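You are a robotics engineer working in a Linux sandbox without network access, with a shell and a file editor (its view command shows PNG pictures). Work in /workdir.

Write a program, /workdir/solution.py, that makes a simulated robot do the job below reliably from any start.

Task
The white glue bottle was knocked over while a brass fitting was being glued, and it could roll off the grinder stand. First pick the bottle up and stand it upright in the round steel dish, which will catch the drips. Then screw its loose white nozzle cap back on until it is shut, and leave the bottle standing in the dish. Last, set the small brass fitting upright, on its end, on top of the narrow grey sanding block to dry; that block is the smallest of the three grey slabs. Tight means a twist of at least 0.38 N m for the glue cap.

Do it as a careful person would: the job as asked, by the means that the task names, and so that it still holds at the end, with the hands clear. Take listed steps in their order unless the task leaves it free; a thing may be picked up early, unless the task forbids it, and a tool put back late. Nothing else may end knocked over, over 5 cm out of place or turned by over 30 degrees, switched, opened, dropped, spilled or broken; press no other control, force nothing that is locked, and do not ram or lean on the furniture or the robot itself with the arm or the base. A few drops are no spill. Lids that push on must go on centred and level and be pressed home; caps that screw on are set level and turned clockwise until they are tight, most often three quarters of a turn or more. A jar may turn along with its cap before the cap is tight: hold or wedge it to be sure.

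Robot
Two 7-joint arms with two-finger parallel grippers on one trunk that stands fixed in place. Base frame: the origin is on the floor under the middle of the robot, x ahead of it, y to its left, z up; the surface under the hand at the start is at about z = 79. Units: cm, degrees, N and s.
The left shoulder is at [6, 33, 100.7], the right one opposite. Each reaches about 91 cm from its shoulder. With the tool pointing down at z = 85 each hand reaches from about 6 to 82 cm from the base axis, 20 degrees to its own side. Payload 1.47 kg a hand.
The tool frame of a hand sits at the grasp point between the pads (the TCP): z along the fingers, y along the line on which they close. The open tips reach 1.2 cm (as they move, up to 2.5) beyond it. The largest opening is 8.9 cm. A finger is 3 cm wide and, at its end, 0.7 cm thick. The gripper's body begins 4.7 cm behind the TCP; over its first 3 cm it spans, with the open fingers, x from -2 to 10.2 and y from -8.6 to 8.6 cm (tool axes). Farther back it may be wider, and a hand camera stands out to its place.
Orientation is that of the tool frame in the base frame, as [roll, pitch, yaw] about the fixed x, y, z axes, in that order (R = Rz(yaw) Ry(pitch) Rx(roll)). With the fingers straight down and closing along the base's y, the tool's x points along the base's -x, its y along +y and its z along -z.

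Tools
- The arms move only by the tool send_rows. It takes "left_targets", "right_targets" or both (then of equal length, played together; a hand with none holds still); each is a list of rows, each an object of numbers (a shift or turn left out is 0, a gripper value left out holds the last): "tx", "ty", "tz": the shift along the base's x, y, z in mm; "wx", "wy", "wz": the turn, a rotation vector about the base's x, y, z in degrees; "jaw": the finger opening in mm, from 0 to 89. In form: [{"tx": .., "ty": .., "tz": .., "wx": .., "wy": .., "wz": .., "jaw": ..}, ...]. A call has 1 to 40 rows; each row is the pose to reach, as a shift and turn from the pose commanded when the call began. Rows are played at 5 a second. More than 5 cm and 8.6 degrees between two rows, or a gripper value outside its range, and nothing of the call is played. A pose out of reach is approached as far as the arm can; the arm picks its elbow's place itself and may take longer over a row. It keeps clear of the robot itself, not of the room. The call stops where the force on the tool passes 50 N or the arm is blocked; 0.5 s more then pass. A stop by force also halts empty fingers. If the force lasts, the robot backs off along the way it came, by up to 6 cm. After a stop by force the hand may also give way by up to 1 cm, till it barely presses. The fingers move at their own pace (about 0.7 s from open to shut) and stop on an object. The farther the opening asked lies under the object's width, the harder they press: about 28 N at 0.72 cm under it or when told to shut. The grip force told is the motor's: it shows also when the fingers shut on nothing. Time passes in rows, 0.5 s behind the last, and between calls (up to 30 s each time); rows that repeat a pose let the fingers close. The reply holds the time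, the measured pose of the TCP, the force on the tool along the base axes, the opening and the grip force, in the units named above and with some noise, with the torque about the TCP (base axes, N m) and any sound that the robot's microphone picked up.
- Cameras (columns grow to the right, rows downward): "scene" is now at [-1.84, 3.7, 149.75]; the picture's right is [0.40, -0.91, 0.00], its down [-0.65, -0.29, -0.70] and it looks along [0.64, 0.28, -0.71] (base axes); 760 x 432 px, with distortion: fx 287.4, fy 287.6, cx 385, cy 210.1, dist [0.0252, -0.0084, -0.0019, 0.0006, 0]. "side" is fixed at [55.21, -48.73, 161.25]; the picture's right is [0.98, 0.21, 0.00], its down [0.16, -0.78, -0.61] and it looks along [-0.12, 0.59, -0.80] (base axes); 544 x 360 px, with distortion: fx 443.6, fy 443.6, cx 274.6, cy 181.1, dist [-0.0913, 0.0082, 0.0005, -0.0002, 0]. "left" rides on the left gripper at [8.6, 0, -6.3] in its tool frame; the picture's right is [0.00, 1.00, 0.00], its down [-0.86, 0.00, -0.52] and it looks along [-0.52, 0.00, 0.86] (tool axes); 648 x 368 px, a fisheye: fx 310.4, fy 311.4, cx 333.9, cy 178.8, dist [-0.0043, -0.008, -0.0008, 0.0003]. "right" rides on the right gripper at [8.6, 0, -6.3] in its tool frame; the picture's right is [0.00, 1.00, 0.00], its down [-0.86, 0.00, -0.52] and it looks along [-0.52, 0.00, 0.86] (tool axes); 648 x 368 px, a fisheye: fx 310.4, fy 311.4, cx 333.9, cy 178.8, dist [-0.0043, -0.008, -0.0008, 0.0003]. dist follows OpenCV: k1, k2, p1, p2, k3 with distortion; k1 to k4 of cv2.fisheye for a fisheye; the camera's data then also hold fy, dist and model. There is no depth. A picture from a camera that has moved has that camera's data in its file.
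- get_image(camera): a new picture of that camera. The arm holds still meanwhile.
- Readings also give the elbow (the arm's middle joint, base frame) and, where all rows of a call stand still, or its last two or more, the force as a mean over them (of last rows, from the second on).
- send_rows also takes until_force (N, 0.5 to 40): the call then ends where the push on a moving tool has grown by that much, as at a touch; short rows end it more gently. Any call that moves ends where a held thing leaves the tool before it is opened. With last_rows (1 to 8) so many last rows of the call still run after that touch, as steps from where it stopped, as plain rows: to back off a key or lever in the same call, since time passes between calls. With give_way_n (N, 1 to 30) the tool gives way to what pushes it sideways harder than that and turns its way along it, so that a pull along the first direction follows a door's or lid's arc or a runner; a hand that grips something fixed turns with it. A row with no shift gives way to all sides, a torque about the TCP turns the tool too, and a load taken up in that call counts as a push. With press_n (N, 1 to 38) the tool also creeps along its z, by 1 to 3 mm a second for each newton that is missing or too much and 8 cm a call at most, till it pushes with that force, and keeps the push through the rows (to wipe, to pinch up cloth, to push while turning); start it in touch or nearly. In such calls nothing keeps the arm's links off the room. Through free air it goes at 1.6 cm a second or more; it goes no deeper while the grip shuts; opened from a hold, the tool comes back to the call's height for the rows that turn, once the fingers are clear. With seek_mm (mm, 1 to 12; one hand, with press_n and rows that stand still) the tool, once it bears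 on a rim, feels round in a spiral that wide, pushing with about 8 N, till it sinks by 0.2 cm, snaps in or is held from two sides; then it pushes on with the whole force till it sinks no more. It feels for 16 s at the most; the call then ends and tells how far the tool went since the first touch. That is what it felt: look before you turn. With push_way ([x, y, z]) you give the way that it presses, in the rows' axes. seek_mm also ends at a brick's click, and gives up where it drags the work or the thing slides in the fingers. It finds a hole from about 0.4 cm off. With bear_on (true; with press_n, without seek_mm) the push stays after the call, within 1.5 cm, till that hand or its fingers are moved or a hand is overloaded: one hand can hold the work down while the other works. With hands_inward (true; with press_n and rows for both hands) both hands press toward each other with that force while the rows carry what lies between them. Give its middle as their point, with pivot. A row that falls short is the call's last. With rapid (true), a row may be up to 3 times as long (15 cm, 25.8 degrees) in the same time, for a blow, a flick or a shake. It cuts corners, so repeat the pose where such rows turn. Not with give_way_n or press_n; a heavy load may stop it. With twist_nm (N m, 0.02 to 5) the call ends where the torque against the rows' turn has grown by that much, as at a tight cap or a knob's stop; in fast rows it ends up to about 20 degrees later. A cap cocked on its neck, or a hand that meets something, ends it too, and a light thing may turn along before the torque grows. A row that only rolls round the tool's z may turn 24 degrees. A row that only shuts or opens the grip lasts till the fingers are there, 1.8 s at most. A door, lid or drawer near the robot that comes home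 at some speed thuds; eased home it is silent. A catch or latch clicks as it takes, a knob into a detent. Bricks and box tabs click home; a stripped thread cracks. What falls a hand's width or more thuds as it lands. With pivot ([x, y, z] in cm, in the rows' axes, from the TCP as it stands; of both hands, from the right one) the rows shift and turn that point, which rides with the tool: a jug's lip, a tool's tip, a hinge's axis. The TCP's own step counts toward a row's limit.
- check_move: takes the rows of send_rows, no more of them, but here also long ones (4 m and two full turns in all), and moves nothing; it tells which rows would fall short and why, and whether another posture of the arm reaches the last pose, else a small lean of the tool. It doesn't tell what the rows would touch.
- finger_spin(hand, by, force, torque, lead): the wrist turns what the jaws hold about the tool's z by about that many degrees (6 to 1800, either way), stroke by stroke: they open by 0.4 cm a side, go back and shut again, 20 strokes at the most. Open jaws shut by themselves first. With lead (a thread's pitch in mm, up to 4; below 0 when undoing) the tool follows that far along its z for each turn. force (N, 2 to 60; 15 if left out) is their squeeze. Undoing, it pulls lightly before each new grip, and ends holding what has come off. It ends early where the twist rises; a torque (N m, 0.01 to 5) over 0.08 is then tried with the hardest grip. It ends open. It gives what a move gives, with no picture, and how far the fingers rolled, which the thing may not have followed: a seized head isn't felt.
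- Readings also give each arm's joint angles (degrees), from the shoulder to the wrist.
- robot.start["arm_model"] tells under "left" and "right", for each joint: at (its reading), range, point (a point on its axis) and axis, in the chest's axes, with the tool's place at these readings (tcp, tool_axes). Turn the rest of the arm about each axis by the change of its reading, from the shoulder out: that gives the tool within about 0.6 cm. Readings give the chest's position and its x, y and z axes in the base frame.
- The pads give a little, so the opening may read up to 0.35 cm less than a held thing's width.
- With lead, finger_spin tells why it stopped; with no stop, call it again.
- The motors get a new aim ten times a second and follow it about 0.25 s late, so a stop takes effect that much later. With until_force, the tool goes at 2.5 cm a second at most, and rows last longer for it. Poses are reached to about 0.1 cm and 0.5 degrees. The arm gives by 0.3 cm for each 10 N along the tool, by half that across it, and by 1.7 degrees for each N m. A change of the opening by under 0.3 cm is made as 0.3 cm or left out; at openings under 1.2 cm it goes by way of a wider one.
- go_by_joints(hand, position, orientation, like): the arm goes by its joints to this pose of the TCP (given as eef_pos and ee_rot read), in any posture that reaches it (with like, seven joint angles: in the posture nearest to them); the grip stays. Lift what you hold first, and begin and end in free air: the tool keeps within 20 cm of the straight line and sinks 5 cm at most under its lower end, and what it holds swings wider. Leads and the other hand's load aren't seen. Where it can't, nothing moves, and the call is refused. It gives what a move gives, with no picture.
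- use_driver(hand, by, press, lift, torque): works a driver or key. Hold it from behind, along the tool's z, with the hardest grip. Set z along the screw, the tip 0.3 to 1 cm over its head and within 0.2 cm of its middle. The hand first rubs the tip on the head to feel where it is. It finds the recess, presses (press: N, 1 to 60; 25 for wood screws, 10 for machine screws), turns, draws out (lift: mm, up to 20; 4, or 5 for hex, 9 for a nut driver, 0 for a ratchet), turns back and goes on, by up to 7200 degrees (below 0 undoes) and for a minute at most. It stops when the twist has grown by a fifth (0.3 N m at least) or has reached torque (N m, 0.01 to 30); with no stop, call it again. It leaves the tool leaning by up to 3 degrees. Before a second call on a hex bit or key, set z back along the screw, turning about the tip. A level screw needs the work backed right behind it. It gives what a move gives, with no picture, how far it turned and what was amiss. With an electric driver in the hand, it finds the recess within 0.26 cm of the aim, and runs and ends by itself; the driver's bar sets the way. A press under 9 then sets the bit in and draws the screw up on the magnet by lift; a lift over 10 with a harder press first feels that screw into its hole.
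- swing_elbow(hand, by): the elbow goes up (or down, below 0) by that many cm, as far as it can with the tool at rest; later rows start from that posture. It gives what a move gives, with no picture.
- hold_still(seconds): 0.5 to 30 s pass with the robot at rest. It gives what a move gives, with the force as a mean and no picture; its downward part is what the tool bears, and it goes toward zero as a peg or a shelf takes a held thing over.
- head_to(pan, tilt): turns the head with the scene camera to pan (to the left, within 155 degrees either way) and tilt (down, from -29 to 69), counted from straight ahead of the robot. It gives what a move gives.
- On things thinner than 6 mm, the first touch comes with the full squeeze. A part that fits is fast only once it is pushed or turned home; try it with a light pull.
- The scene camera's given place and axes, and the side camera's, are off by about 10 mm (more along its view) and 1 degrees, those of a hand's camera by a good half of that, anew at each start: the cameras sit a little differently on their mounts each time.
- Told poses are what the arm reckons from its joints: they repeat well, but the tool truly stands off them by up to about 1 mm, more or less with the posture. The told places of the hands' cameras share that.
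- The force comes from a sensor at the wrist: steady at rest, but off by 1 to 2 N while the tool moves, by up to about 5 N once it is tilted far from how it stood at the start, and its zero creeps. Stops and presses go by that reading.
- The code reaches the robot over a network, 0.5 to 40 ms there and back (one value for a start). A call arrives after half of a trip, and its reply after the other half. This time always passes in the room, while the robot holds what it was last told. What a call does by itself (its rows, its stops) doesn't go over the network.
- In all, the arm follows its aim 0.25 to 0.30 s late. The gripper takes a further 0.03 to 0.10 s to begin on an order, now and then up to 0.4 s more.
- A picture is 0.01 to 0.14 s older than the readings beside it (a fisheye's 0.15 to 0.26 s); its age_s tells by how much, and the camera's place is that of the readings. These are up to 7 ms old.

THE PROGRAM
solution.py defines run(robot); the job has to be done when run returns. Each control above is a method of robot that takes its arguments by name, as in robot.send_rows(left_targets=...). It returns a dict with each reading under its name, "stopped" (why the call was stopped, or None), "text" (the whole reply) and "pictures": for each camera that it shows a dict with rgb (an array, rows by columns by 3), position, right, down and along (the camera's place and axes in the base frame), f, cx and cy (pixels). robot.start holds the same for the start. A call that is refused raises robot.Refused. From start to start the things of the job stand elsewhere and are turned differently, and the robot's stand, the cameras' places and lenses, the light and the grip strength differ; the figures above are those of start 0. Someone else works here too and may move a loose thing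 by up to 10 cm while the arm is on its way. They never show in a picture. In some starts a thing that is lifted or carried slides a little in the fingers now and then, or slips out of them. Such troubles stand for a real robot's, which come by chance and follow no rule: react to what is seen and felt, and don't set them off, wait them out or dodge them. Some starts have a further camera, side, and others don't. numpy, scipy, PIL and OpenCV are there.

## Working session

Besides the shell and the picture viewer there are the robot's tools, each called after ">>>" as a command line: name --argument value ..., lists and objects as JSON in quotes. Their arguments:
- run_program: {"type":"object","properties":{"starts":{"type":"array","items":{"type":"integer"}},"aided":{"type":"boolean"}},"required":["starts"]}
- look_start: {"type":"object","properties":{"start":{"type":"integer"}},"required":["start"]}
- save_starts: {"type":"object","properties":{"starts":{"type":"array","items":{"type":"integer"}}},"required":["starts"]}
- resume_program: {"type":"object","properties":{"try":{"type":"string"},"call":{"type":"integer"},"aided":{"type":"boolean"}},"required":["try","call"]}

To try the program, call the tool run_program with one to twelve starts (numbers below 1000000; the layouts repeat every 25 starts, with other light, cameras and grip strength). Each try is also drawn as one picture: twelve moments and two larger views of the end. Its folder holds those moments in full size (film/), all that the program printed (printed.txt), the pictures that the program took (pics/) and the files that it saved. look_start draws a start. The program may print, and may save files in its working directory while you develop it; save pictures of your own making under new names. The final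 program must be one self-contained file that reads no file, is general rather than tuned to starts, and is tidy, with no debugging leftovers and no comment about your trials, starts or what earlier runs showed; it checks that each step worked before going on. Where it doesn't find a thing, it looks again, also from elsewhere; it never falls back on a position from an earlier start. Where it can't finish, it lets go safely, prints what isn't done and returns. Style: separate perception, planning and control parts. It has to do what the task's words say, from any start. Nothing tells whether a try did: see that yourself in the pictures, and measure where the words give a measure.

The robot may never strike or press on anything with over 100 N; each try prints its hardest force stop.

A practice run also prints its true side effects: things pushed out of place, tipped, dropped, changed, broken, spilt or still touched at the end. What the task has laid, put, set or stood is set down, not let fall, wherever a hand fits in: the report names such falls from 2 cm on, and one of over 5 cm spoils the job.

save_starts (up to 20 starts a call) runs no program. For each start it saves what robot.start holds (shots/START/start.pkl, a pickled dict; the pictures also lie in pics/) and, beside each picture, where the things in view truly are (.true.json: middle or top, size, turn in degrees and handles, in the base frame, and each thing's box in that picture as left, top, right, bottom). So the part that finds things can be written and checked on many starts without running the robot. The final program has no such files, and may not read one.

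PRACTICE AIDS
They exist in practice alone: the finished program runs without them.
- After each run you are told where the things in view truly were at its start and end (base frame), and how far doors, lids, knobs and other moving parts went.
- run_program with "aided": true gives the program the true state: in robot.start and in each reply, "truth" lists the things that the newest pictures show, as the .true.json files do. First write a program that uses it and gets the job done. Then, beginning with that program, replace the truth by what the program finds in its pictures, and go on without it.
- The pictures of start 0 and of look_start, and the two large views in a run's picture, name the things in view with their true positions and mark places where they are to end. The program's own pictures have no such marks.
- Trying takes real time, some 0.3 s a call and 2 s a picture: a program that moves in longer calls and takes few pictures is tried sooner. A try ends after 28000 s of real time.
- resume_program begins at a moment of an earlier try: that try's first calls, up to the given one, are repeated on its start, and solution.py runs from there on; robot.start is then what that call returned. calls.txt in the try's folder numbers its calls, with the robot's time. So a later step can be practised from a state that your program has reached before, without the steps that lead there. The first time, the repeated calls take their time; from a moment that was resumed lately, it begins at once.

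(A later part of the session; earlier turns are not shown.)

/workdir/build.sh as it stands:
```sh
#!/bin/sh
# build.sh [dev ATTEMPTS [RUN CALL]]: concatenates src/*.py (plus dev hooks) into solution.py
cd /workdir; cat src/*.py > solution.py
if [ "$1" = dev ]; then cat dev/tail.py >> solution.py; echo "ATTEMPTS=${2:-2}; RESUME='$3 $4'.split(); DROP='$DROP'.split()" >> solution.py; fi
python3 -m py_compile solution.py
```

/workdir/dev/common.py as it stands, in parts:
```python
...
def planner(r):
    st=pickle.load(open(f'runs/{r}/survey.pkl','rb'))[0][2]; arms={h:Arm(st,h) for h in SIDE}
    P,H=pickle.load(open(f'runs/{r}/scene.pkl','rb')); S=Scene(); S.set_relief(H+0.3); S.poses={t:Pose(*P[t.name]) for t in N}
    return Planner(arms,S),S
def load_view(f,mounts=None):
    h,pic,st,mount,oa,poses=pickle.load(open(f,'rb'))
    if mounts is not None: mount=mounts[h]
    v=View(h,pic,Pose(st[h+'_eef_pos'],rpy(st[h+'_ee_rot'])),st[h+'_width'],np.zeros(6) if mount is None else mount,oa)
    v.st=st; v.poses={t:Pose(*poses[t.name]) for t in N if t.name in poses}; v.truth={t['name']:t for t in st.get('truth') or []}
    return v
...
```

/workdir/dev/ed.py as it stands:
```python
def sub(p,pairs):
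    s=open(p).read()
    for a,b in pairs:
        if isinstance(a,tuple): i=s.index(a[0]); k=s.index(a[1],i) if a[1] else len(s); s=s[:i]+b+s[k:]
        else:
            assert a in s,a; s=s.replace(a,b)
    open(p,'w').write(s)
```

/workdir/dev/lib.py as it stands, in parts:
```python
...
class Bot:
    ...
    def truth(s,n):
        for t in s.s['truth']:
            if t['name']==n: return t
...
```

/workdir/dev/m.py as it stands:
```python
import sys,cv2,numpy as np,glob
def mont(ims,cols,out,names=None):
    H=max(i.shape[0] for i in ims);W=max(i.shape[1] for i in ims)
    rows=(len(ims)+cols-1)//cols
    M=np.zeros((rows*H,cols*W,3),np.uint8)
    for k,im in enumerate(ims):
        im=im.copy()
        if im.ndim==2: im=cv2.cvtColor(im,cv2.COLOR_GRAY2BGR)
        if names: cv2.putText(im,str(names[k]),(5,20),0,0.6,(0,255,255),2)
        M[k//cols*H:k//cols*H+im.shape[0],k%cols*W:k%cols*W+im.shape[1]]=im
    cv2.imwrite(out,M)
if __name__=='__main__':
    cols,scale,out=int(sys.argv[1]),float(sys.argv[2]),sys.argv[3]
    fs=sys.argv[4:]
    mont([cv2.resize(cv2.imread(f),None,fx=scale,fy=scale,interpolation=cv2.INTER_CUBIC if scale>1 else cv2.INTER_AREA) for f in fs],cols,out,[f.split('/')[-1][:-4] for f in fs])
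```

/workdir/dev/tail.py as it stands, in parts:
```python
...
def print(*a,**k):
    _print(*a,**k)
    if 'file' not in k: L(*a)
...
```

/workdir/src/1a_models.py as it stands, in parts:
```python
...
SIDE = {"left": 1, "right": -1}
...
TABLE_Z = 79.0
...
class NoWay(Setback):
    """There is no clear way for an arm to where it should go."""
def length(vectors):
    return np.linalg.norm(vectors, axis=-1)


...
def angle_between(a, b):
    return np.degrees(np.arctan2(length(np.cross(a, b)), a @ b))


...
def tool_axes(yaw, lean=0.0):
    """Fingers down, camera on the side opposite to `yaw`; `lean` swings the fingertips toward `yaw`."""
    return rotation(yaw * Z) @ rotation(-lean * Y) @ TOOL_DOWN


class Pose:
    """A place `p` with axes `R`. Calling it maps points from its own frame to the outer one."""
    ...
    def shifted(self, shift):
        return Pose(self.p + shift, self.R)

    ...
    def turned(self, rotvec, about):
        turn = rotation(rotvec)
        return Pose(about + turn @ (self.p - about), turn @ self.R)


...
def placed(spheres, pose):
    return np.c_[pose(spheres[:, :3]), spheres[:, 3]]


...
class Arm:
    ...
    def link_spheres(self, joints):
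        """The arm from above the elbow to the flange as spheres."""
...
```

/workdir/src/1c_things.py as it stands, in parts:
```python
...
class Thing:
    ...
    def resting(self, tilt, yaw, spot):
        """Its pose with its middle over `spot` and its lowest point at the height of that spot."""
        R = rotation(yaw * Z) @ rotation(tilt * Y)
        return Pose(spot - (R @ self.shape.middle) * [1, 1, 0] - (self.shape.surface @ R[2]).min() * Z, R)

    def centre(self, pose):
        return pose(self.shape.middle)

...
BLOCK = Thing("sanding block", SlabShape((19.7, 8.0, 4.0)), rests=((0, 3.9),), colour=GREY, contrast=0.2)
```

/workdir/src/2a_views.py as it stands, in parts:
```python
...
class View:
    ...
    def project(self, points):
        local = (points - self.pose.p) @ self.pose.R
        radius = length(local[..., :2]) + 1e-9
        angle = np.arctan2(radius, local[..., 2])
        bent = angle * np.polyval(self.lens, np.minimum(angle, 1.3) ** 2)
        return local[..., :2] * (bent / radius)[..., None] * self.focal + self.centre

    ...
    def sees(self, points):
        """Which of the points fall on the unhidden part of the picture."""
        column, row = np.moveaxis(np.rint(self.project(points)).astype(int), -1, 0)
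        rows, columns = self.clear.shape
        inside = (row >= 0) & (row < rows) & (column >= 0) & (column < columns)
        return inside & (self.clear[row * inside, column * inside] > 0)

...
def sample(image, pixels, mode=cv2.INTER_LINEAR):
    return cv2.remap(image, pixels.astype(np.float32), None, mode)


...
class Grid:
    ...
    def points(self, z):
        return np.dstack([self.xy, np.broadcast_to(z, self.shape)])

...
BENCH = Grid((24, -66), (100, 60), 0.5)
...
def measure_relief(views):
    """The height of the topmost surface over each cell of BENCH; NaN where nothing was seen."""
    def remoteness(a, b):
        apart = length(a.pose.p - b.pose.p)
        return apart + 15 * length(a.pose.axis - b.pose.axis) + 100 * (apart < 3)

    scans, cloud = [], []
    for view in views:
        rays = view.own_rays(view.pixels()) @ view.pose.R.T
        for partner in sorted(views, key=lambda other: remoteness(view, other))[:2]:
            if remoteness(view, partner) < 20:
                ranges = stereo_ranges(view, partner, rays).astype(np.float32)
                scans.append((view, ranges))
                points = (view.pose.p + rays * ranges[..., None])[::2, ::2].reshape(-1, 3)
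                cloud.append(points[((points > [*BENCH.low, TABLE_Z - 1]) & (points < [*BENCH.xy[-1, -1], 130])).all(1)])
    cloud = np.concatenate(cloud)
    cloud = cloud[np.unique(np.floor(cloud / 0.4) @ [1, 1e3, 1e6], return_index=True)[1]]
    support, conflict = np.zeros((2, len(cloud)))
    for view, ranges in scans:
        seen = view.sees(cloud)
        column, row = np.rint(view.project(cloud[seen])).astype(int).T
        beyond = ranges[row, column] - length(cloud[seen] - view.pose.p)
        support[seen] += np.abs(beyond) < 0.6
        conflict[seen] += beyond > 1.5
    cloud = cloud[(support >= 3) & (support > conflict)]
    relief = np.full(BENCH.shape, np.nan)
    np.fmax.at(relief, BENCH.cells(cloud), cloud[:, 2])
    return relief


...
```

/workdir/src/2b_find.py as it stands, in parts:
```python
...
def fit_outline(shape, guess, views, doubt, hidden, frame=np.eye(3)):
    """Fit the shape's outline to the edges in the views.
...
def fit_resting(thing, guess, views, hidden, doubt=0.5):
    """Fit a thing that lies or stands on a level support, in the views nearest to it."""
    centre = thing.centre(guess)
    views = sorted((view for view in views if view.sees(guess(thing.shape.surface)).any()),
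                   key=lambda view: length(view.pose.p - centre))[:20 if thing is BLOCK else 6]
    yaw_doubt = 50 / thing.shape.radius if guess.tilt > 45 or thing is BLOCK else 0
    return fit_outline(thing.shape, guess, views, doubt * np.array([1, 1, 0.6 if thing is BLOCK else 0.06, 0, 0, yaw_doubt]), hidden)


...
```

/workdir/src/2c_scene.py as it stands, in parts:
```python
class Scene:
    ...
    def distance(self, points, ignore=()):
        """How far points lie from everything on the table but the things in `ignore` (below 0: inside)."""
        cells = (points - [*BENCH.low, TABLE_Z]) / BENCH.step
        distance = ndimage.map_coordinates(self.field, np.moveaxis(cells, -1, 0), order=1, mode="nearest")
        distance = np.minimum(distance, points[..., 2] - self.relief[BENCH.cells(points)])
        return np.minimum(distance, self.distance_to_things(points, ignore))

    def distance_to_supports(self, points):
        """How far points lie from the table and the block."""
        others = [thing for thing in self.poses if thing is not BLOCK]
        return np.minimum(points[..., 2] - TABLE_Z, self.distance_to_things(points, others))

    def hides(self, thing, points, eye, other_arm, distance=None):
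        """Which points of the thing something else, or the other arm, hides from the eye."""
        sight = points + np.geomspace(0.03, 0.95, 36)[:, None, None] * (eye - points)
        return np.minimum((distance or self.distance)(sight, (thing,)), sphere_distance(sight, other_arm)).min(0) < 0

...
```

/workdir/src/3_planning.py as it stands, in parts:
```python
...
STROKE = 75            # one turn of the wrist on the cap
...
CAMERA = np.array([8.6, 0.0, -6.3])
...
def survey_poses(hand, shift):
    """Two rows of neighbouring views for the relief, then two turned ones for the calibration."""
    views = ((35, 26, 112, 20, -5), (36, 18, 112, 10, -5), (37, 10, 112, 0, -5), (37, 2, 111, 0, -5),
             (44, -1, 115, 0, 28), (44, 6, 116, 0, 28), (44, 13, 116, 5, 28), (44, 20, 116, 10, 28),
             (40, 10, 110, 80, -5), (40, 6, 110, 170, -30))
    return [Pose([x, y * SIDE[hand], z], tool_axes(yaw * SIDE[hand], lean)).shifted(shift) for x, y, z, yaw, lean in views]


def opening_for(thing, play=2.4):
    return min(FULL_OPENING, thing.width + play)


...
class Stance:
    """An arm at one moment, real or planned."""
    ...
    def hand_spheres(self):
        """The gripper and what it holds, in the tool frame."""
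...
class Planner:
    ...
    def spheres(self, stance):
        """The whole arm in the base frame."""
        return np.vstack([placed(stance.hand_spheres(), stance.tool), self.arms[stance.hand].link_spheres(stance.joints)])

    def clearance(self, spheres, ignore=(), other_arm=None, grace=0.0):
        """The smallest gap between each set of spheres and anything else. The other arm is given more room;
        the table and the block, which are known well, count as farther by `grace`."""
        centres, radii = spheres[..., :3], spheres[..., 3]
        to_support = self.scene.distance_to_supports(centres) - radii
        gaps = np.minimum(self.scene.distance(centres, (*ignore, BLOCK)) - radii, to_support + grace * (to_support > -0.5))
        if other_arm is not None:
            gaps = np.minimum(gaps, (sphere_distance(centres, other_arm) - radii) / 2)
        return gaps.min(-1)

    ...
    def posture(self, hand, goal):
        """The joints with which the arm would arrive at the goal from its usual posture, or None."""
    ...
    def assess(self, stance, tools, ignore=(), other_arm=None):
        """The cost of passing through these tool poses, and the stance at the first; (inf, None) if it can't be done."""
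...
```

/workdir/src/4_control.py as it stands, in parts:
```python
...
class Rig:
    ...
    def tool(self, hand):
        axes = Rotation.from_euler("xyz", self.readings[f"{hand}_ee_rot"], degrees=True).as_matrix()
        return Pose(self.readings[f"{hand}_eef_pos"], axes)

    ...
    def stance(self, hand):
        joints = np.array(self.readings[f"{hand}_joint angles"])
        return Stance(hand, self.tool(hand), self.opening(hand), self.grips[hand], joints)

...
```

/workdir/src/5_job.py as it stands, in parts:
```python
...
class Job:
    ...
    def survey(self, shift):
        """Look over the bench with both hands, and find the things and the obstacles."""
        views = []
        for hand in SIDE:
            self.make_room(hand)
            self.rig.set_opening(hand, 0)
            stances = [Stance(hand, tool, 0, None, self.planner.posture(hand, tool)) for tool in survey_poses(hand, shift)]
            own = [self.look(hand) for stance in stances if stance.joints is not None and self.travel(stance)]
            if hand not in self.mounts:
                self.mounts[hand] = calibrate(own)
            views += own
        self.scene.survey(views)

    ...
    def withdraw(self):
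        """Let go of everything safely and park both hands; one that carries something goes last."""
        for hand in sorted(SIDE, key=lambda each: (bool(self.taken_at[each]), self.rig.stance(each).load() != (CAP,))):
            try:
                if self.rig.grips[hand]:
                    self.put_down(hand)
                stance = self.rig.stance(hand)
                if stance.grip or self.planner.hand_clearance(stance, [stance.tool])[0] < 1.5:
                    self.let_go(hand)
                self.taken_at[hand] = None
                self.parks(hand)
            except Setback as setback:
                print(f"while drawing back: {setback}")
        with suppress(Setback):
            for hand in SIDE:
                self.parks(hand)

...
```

```bash
cd /workdir && for d in runs/023*; do echo == $d; grep -E 'FOOLED|DROPPED|AFTER|setback|False|survey|find |grip ' $d/log.txt | grep -v regrip | sed -E 's/ true \[[^]]*\]//; s/ +/ /g' | grep -vE 'find (glue|steel).*True.*err \[ ?-?0\.[0-2]' | cut -c1-150; done
```

```text
== runs/023_start0
78s c77 survey 147s lock [72.7 1.6 83.9] 0 ttle [39.4 10.1 82.6] 90 dish [ 52.9 -10.6 81.1] 0 cap [40. -9.9 81.1] 0 ting [50. 5.9 80.6] 0
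78s c77 FOOLED glue bottle [39.4 10.06 82.64] [41.59 0.85 82.64]
156s c105 grip glue bottle [0.64, 0.64, 0.64] [8.9 0.1 3.47] [-0.96 0. -0.27] 7.14 27.7 err [0.04 0.23 0.29] tilt 0.9/2
186s c121 FOOLED glue cap [40. -9.94 81.11] [ 39.1 -16.93 81.11]
238s c152 grip glue cap [0.71, 0.71, 0.71] [0.04 0.1 2.76] [-0.01 -0. -1. ] 3.55 27.0 err [0.09 0.16 0.01] tilt 0.8/1
294s c187 FOOLED sanding block [72.71 1.56 83.87] [80.26 3.55 83.87]
327s c198 find brass fitting left True [0.68, 0.66] err [ 0.07 -0.03 -0.02] tilt 0.0/0
352s c211 grip brass fitting [0.8, 0.77, 0.76] [1.32 0.02 2.71] [-0.57 0.01 -0.82] 2.69 27.8 err [ 0.11 0.04 -0.02] tilt 0.8/0
352s c211 find sanding block left False [0.13, 0.12] err [ 7.06 1.95 -0.13] tilt 0.0/0
360s c216 find sanding block left False [0.37, 0.29] err [ 7.06 1.95 -0.13] tilt 0.0/0
369s c221 find sanding block left False [0.15, 0.0] err [ 7.06 1.95 -0.13] tilt 0.0/0
378s c227 find sanding block left False [0.33, 0.24] err [ 7.06 1.95 -0.13] tilt 0.0/0
378s c227 setback: the sanding block is not seen near its last place
468s c309 survey 93s lock [72.7 1.5 83.8] 0 ttle [ 53.1 -10.8 88.8] 0 dish [ 52.9 -10.7 81.1] 0 cap [ 53.1 -10.8 99.3] 0 ting [50. 5.7 80.6] 0
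510s c318 find brass fitting left True [0.74, 0.73] err [ 0.05 0.04 -0.02] tilt 0.0/0
531s c331 grip brass fitting [0.73, 0.71, 0.71] [0.46 0.02 2.33] [-0.46 -0.01 -0.89] 2.42 27.1 err [0.34 0.15 0.65] tilt 2.4/0
531s c331 find sanding block left True [0.89, 0.89] err [-0.23 -0.02 -0.3 ] tilt 0.0/0
545s c338 find brass fitting left True [0.73, 0.72] err [ 0.41 0.11 -0.3 ] tilt 0.0/0
== runs/023_start1
82s c77 survey 148s lock [67.9 6.5 83.6] 0 ttle [34.3 15.2 82.6] 90 dish [45.4 -0.7 81.1] 0 cap [35. -5. 81.1] 0 ting [44.9 11. 80.6] 0
82s c77 FOOLED steel dish [45.39 -0.72 81.1 ] [39.36 3.49 81.1 ]
149s c103 grip glue bottle [0.73, 0.7, 0.7] [8.02 0.07 3.82] [-0.94 -0. -0.35] 7.12 27.7 err [-0.04 0.07 0.31] tilt 0.2/0
177s c117 grip glue bottle [0.79, 0.79, 0.79] [8.17 0.02 3.82] [-0.94 0. -0.35] 7.12 27.9 err [-0.01 0.05 0.23] tilt 0.1/0
249s c154 find glue bottle left True [0.65, 0.63] err [-0.39 -0.13 0.03] tilt 0.0/0
258s c162 grip glue cap [0.76, 0.75, 0.75] [-0.02 0.1 2.77] [-0. -0. -1.] 3.59 27.2 err [ 0.03 -0.1 0.02] tilt 0.2/1
316s c197 find glue bottle right True [0.9, 0.9] err [-0. 0.01 0.02] tilt 0.2/0
352s c209 find brass fitting left True [0.78, 0.78] err [-0.13 0.05 -0.02] tilt 0.0/0
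367s c219 DROPPED brass fitting
367s c219 setback: the brass fitting is not in the left hand
440s c294 survey 95s lock [68. 6.5 83.5] 0 ttle [45.2 -0.9 88.7] 0 dish [45.3 -0.8 81.1] 0 cap [45.2 -0.8 99. ] 0 ting [37.5 5.2 80.6] 0
480s c302 find brass fitting left True [0.73, 0.72] err [-0.09 0.14 -0.01] tilt 0.0/180
504s c315 grip brass fitting [0.69, 0.68, 0.68] [0.32 0.1 3.05] [-0.23 -0.01 -0.97] 2.39 28.0 err [-0.05 0.06 -0.14] tilt 1.8/178
504s c315 find sanding block left True [0.88, 0.88] err [-0.19 -0.15 -0.3 ] tilt 0.0/0
519s c322 find brass fitting left True [0.82, 0.82] err [-0.02 0.21 -0.3 ] tilt 0.0/180
== runs/023_start10
74s c76 survey 145s lock [76.1 -4.6 83.8] 0 ttle [44.4 5. 82.6] 90 dish [ 57. -14. 81.1] 0 cap [ 45. -15.1 81.1] 0 ting [55. 0.9 80.6] 0
74s c76 FOOLED steel dish [ 56.99 -13.97 81.1 ] [51.33 -8.84 81.1 ]
138s c99 find steel dish left False [0.39, 0.39, 0.34] err [-5.57 5.06 -0. ] tilt 0.0/0
147s c106 grip glue bottle [0.65, 0.63, 0.63] [8.06 0.1 3.66] [-0.93 -0.01 -0.36] 7.11 27.9 err [-0.01 0.22 0.18] tilt 0.5/0
178s c123 grip glue bottle [0.64, 0.63, 0.63] [8.56 0.16 3.92] [-0.94 -0.02 -0.35] 7.11 27.5 err [0. 0.1 0.42] tilt 0.5/2
214s c141 find steel dish right True [0.63, 0.57] err [ 0.33 -0.16 -0.01] tilt 0.0/0
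247s c156 DROPPED glue cap
247s c156 setback: the glue cap is not in the right hand
322s c231 survey 72s lock [77.5 -3.4 83.9] 0 ttle [ 56.3 -14.4 88.8] 0 dish [ 56.9 -14. 81.1] 0 cap [ 49.4 -11.2 81.1] 0 ting [55.1 0.9 80.6] 0
378s c249 grip glue cap [0.74, 0.72, 0.7] [0.7 0.04 2.87] [-0.4 0. -0.92] 3.6 27.6 err [0.15 0.02 0.06] tilt 1.3/0
394s c257 AFTER move_on_table glue cap err [ 0.12 0.03 -0. ] tilt 0.0/0
434s c284 grip glue cap [0.69, 0.63, 0.63] [-0.01 0.03 2.82] [-0. -0.02 -1. ] 3.6 27.7 err [ 0.15 -0.03 -0.02] tilt 0.7/1
516s c327 find brass fitting right True [0.65, 0.64] err [-0.01 0.1 -0. ] tilt 0.0/0
533s c338 grip brass fitting [0.65, 0.58, 0.56] [1.15 0.14 2.83] [-0.43 0.02 -0.9 ] 2.43 26.9 err [ 0.06 0.15 -0.1 ] tilt 1.0/1
533s c338 find sanding block right True [0.83, 0.82] err [-0.61 -0.21 -0.23] tilt 0.0/0
547s c345 find brass fitting right True [0.72, 0.7] err [ 0.21 0.09 -0.22] tilt 0.0/0
== runs/023_start7
74s c75 survey 144s lock [72.9 6.5 83.6] 0 ttle [39.3 15.1 82.6] 90 dish [52.9 -2.9 81.1] 0 cap [40. -5.1 81.1] 0 ting [50. 11. 80.6] 0
140s c98 grip glue bottle [0.75, 0.75, 0.75] [ 8.09 -0.05 2.8 ] [-0.97 0. -0.24] 7.13 27.9 err [-0.07 0.04 0.52] tilt 0.7/0
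192s c123 find glue cap left True [0.84, 0.83] err [ 0. 0.03 -0.01] tilt 0.0/0
208s c133 DROPPED glue cap
208s c133 setback: the glue cap is not in the left hand
282s c207 survey 79s lock [73. 6.5 83.6] 0 ttle [53.1 -2.7 88.8] 0 dish [52.9 -2.9 81.1] 0 cap [44.9 8.2 80.8] 90 ting [50. 11. 80.6] 0
341s c227 grip glue cap [0.92, 0.91, 0.91] [0.99 0.03 1.8 ] [-0.91 -0. -0.41] 3.52 26.8 err [-0.05 0.05 -0.07] tilt 26.6/27
360s c236 AFTER move_on_table glue cap err [-0.07 -0.02 -0. ] tilt 0.0/0
409s c267 grip glue cap [0.71, 0.7, 0.7] [0.05 0.01 2.92] [-0. 0. -1.] 3.56 28.1 err [ 0.09 0.01 -0.07] tilt 0.3/0
508s c315 find brass fitting left True [0.68, 0.67] err [ 0.01 0.07 -0. ] tilt 0.0/0
532s c330 grip brass fitting [0.53, 0.5, 0.48] [ 0.45 -0.05 2.83] [-0.26 -0.02 -0.97] 2.71 27.5 err [0.16 0.05 0.01] tilt 0.8/5
532s c330 find sanding block left True [0.91, 0.88] err [-0.15 -0.08 -0.37] tilt 0.0/0
546s c337 find brass fitting left True [0.82, 0.82] err [ 0.26 0.13 -0.36] tilt 0.0/0
```

```bash
cd /workdir && cat > /tmp/a.py <<'E'
exec(open('/workdir/dev/common.py').read())
ims=[]
for c in (213,306,315):
    v=load_view(f'runs/023_start1/v{c:03d}.pkl'); t=v.truth['brass fitting']; print(t)
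    u=v.project(np.array(t['centre'])); k=4.5
    ims.append(cv2.warpAffine(v.rgb[...,::-1],np.array([[k,0,210-k*u[0]],[0,k,280-k*u[1]]]),(420,560),flags=cv2.INTER_CUBIC))
cv2.imwrite('/tmp/a.png',np.hstack(ims))
E
ls runs/023_start1/v2[01]* runs/023_start1/v3*; python3 /tmp/a.py
```

```text
runs/023_start1/v209.pkl
runs/023_start1/v213.pkl
runs/023_start1/v302.pkl
runs/023_start1/v306.pkl
runs/023_start1/v315.pkl
runs/023_start1/v322.pkl
{'name': 'brass fitting', 'centre': [45.0, 11.0, 80.6], 'size': [2.8, 2.4, 3.2], 'yaw': -90.0, 'tilt': 0, 'foot_top_z': [79.0, 82.2]}
{'name': 'brass fitting', 'centre': [37.6, 5.1, 80.6], 'size': [2.8, 2.4, 3.2], 'yaw': -46.0, 'tilt': 180, 'foot_top_z': [79.0, 82.2]}
{'name': 'brass fitting', 'centre': [68.1, 6.7, 91.2], 'size': [2.8, 2.4, 3.2], 'yaw': 26.0, 'tilt': 178, 'foot_top_z': [89.5, 92.8]}
```

View /tmp/a.png

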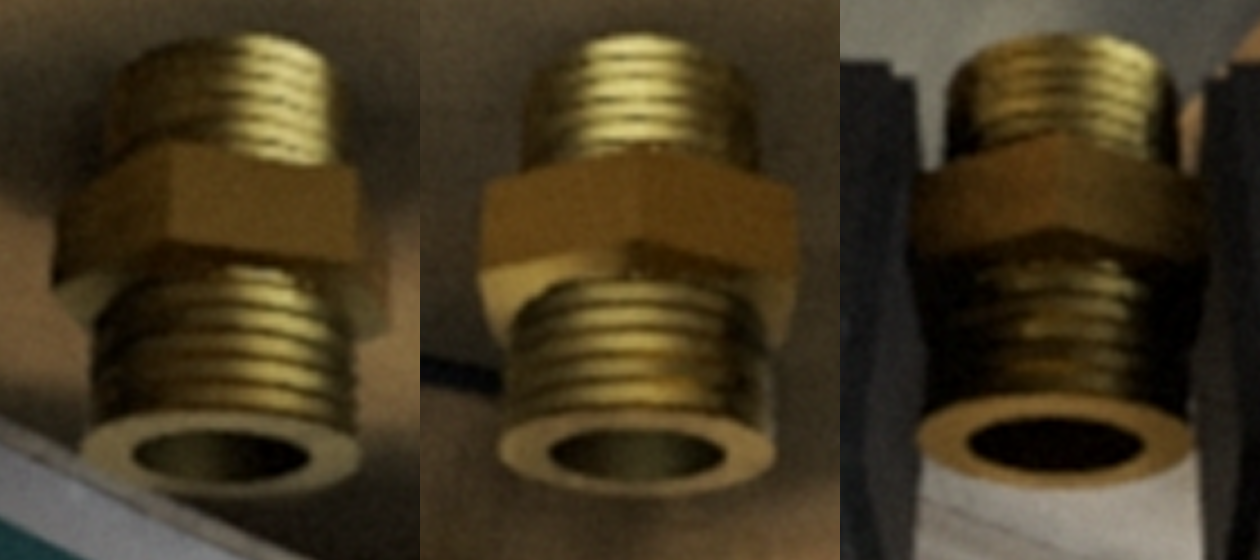

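```bash
cd /workdir && ./build.sh && awk 'length>120{print FILENAME":"FNR": "$0}' src/*.py; python3 -m pyflakes solution.py 2>&1 | head; python3 - <<'E'
import ast,re,collections
src=open('/workdir/solution.py').read(); t=ast.parse(src)
names=[n.name for n in ast.walk(t) if isinstance(n,(ast.FunctionDef,ast.ClassDef))]
for n in t.body:
    if isinstance(n,ast.Assign):
        names+=[x.id for tt in n.targets for x in ast.walk(tt) if isinstance(x,ast.Name)]
    if isinstance(n,(ast.Import,ast.ImportFrom)): names+=[a.asname or a.name for a in n.names]
print([n for n in set(names) if len(re.findall(r'\b'+n+r'\b',src))<2])
print(len(src.splitlines()),len(src))
E
```

```text
src/1c_things.py:19:         return length(self.centre(a) - self.centre(b)) < 0.8 and angle_between(a.axis, b.axis) < 1 + 50 / self.shape.height
src/2a_views.py:164:                 cloud.append(points[((points > [*BENCH.low, TABLE_Z - 1]) & (points < [*BENCH.xy[-1, -1], 130])).all(1)])
src/2b_find.py:72:     tones = [np.median(sample(view.smooth, view.project(points))[..., 0], 1) for view in views if view.sees(points[0, 0])]
src/2b_find.py:82:     return fit_outline(thing.shape, guess, views, doubt * np.array([1, 1, 0.6 if thing is BLOCK else 0.06, 0, 0, yaw_doubt]), hidden)
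src/2b_find.py:153:                 sighting = fit_resting(thing, thing.resting(tilt, yaw + turn, np.r_[grid.xy[cell], support]), views, hidden)
src/3_planning.py:23:     return [Pose([x, y * SIDE[hand], z], tool_axes(yaw * SIDE[hand], lean)).shifted(shift) for x, y, z, yaw, lean in views]
src/3_planning.py:218:         return np.vstack([placed(stance.hand_spheres(), stance.tool), self.arms[stance.hand].link_spheres(stance.joints)])
src/3_planning.py:225:         gaps = np.minimum(self.scene.distance(centres, (*ignore, BLOCK)) - radii, to_support + grace * (to_support > -0.5))
src/3_planning.py:310:         """The cost of passing through these tool poses, and the stance at the first; (inf, None) if it can't be done."""
src/3_planning.py:371:             cost += min(self.assess(Stance(hand, slanted[0], opening_for(thing)), slanted, (thing,))[0] for hand in SIDE)
src/3_planning.py:382:                 sweep = [first.shifted(6 * Z), *(first.turned(-turn * Z, first.p) for turn in np.linspace(0, STROKE, 5))]
src/3_planning.py:385:                     swept = np.vstack([self.spheres(turning), *(placed(turning.hand_spheres(), tool) for tool in sweep)])
src/3_planning.py:418:                     cost += 6 * self.scene.hides(thing, poses[thing](thing.shape.surface), tool(CAMERA), other_arm).mean()
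src/5_job.py:79:             stances = [Stance(hand, tool, 0, None, self.planner.posture(hand, tool)) for tool in survey_poses(hand, shift)]
python3.13: No module named pyflakes
['__call__', '__matmul__']
1752 87356
```

```bash
cd /workdir && cp -r src dev/src_v3 && python3 - <<'E'
exec(open('dev/ed.py').read())
sub('src/1c_things.py',[
('''        return length(self.centre(a) - self.centre(b)) < 0.8 and angle_between(a.axis, b.axis) < 1 + 50 / self.shape.height
''','''        shift, turn = length(self.centre(a) - self.centre(b)), angle_between(a.axis, b.axis)
        return shift < 0.8 and turn < 1 + 50 / self.shape.height
''')])
sub('src/2a_views.py',[
('''    scans, cloud = [], []
''','''    scans, cloud = [], []
    low, high = [*BENCH.low, TABLE_Z - 1], [*BENCH.xy[-1, -1], 130]
'''),
('''points[((points > [*BENCH.low, TABLE_Z - 1]) & (points < [*BENCH.xy[-1, -1], 130])).all(1)]''','''points[((points > low) & (points < high)).all(1)]''')])
sub('src/2b_find.py',[
('''    tones = [np.median(sample(view.smooth, view.project(points))[..., 0], 1) for view in views if view.sees(points[0, 0])]
''','''    tones = [np.median(sample(view.smooth, view.project(points))[..., 0], 1)
             for view in views if view.sees(points[0, 0])]
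'''),
('''    yaw_doubt = 50 / thing.shape.radius if guess.tilt > 45 or thing is BLOCK else 0
    return fit_outline(thing.shape, guess, views, doubt * np.array([1, 1, 0.6 if thing is BLOCK else 0.06, 0, 0, yaw_doubt]), hidden)
''','''    height_doubt = 0.6 if thing is BLOCK else 0.06
    yaw_doubt = 50 / thing.shape.radius if guess.tilt > 45 or thing is BLOCK else 0
    return fit_outline(thing.shape, guess, views, doubt * np.array([1, 1, height_doubt, 0, 0, yaw_doubt]), hidden)
'''),
('''                sighting = fit_resting(thing, thing.resting(tilt, yaw + turn, np.r_[grid.xy[cell], support]), views, hidden)
''','''                guess = thing.resting(tilt, yaw + turn, np.r_[grid.xy[cell], support])
                sighting = fit_resting(thing, guess, views, hidden)
''')])
sub('src/3_planning.py',[
('''    return [Pose([x, y * SIDE[hand], z], tool_axes(yaw * SIDE[hand], lean)).shifted(shift) for x, y, z, yaw, lean in views]
''','''    side = SIDE[hand]
    return [Pose([x, y * side, z], tool_axes(yaw * side, lean)).shifted(shift) for x, y, z, yaw, lean in views]
'''),
('''        return np.vstack([placed(stance.hand_spheres(), stance.tool), self.arms[stance.hand].link_spheres(stance.joints)])
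''','''        links = self.arms[stance.hand].link_spheres(stance.joints)
        return np.vstack([placed(stance.hand_spheres(), stance.tool), links])
'''),
('''        to_support = self.scene.distance_to_supports(centres) - radii
        gaps = np.minimum(self.scene.distance(centres, (*ignore, BLOCK)) - radii, to_support + grace * (to_support > -0.5))
''','''        to_support = self.scene.distance_to_supports(centres) - radii
        to_the_rest = self.scene.distance(centres, (*ignore, BLOCK)) - radii
        gaps = np.minimum(to_the_rest, to_support + grace * (to_support > -0.5))
'''),
('''"""The cost of passing through these tool poses, and the stance at the first; (inf, None) if it can't be done."""''',
 '''"""The cost of passing through these tool poses and the stance at the first, or else (inf, None)."""'''),
('''            cost += min(self.assess(Stance(hand, slanted[0], opening_for(thing)), slanted, (thing,))[0] for hand in SIDE)
''','''            stances = [Stance(hand, slanted[0], opening_for(thing)) for hand in SIDE]
            cost += min(self.assess(stance, slanted, (thing,))[0] for stance in stances)
'''),
('''                sweep = [first.shifted(6 * Z), *(first.turned(-turn * Z, first.p) for turn in np.linspace(0, STROKE, 5))]
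''','''                sweep = [first.shifted(6 * Z)] + [first.turned(-k / 4 * STROKE * Z, first.p) for k in range(5)]
'''),
('''                    swept = np.vstack([self.spheres(turning), *(placed(turning.hand_spheres(), tool) for tool in sweep)])
''','''                    gripper = turning.hand_spheres()
                    swept = np.vstack([self.spheres(turning), *(placed(gripper, tool) for tool in sweep)])
'''),
('''                    cost += 6 * self.scene.hides(thing, poses[thing](thing.shape.surface), tool(CAMERA), other_arm).mean()
''','''                    surface = poses[thing](thing.shape.surface)
                    cost += 6 * self.scene.hides(thing, surface, tool(CAMERA), other_arm).mean()
''')])
sub('src/5_job.py',[
('''            stances = [Stance(hand, tool, 0, None, self.planner.posture(hand, tool)) for tool in survey_poses(hand, shift)]
''','''            tools = survey_poses(hand, shift)
            stances = [Stance(hand, tool, 0, None, self.planner.posture(hand, tool)) for tool in tools]
'''),
('''            except Setback as setback:
                print(f"setback: {setback}")
''','''            except (Setback, ValueError, cv2.error) as setback:   # the last two: pictures that show too little
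                print(f"setback: {setback}")
'''),
('''            if hand not in self.mounts:
''','''            if len(own) < 4:
                raise NoWay(f"the {hand} hand can't get over the bench")
            if hand not in self.mounts:
'''),
])
E
./build.sh && awk 'length>120{print FILENAME":"FNR": "$0}' src/*.py; python3 /tmp/t.py 023_start10:76 023_start7:207
```

```text
023_start10 76  [0.56, 0.42, 0.4]  [0.86, 0.58, 0.47]  [0.64]  [0.77, 0.59, 0.47]  [0.7, 0.36, 0.31] 34s
     lock 2.39/0 ttle 0.12/90 dish 0.11/0  cap 0.12/0 ting 0.09/0
023_start7 207  [0.75, 0.36, 0.31]  [0.81, 0.41, 0.39]  [0.62, 0.45]  [0.93, 0.56, 0.5]  [0.65, 0.3, 0.28] 35s
     lock 0.47/0 ttle 0.07/0 dish 0.05/0  cap 0.13/90 ting 0.04/0
```

```bash
cd /workdir && ls && wc -l solution.py src/*.py && cat build.sh
```

```text
__pycache__
build.sh
dev
pics
runs
shots
solution.py
src
start0
  1766 solution.py
   206 src/1a_models.py
    70 src/1b_shapes.py
    39 src/1c_things.py
   196 src/2a_views.py
   177 src/2b_find.py
   123 src/2c_scene.py
   429 src/3_planning.py
   118 src/4_control.py
   408 src/5_job.py
  3532 total
#!/bin/sh
# build.sh [dev ATTEMPTS [RUN CALL]]: concatenates src/*.py (plus dev hooks) into solution.py
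cd /workdir; cat src/*.py > solution.py
if [ "$1" = dev ]; then cat dev/tail.py >> solution.py; echo "ATTEMPTS=${2:-2}; RESUME='$3 $4'.split(); DROP='$DROP'.split()" >> solution.py; fi
python3 -m py_compile solution.py
```

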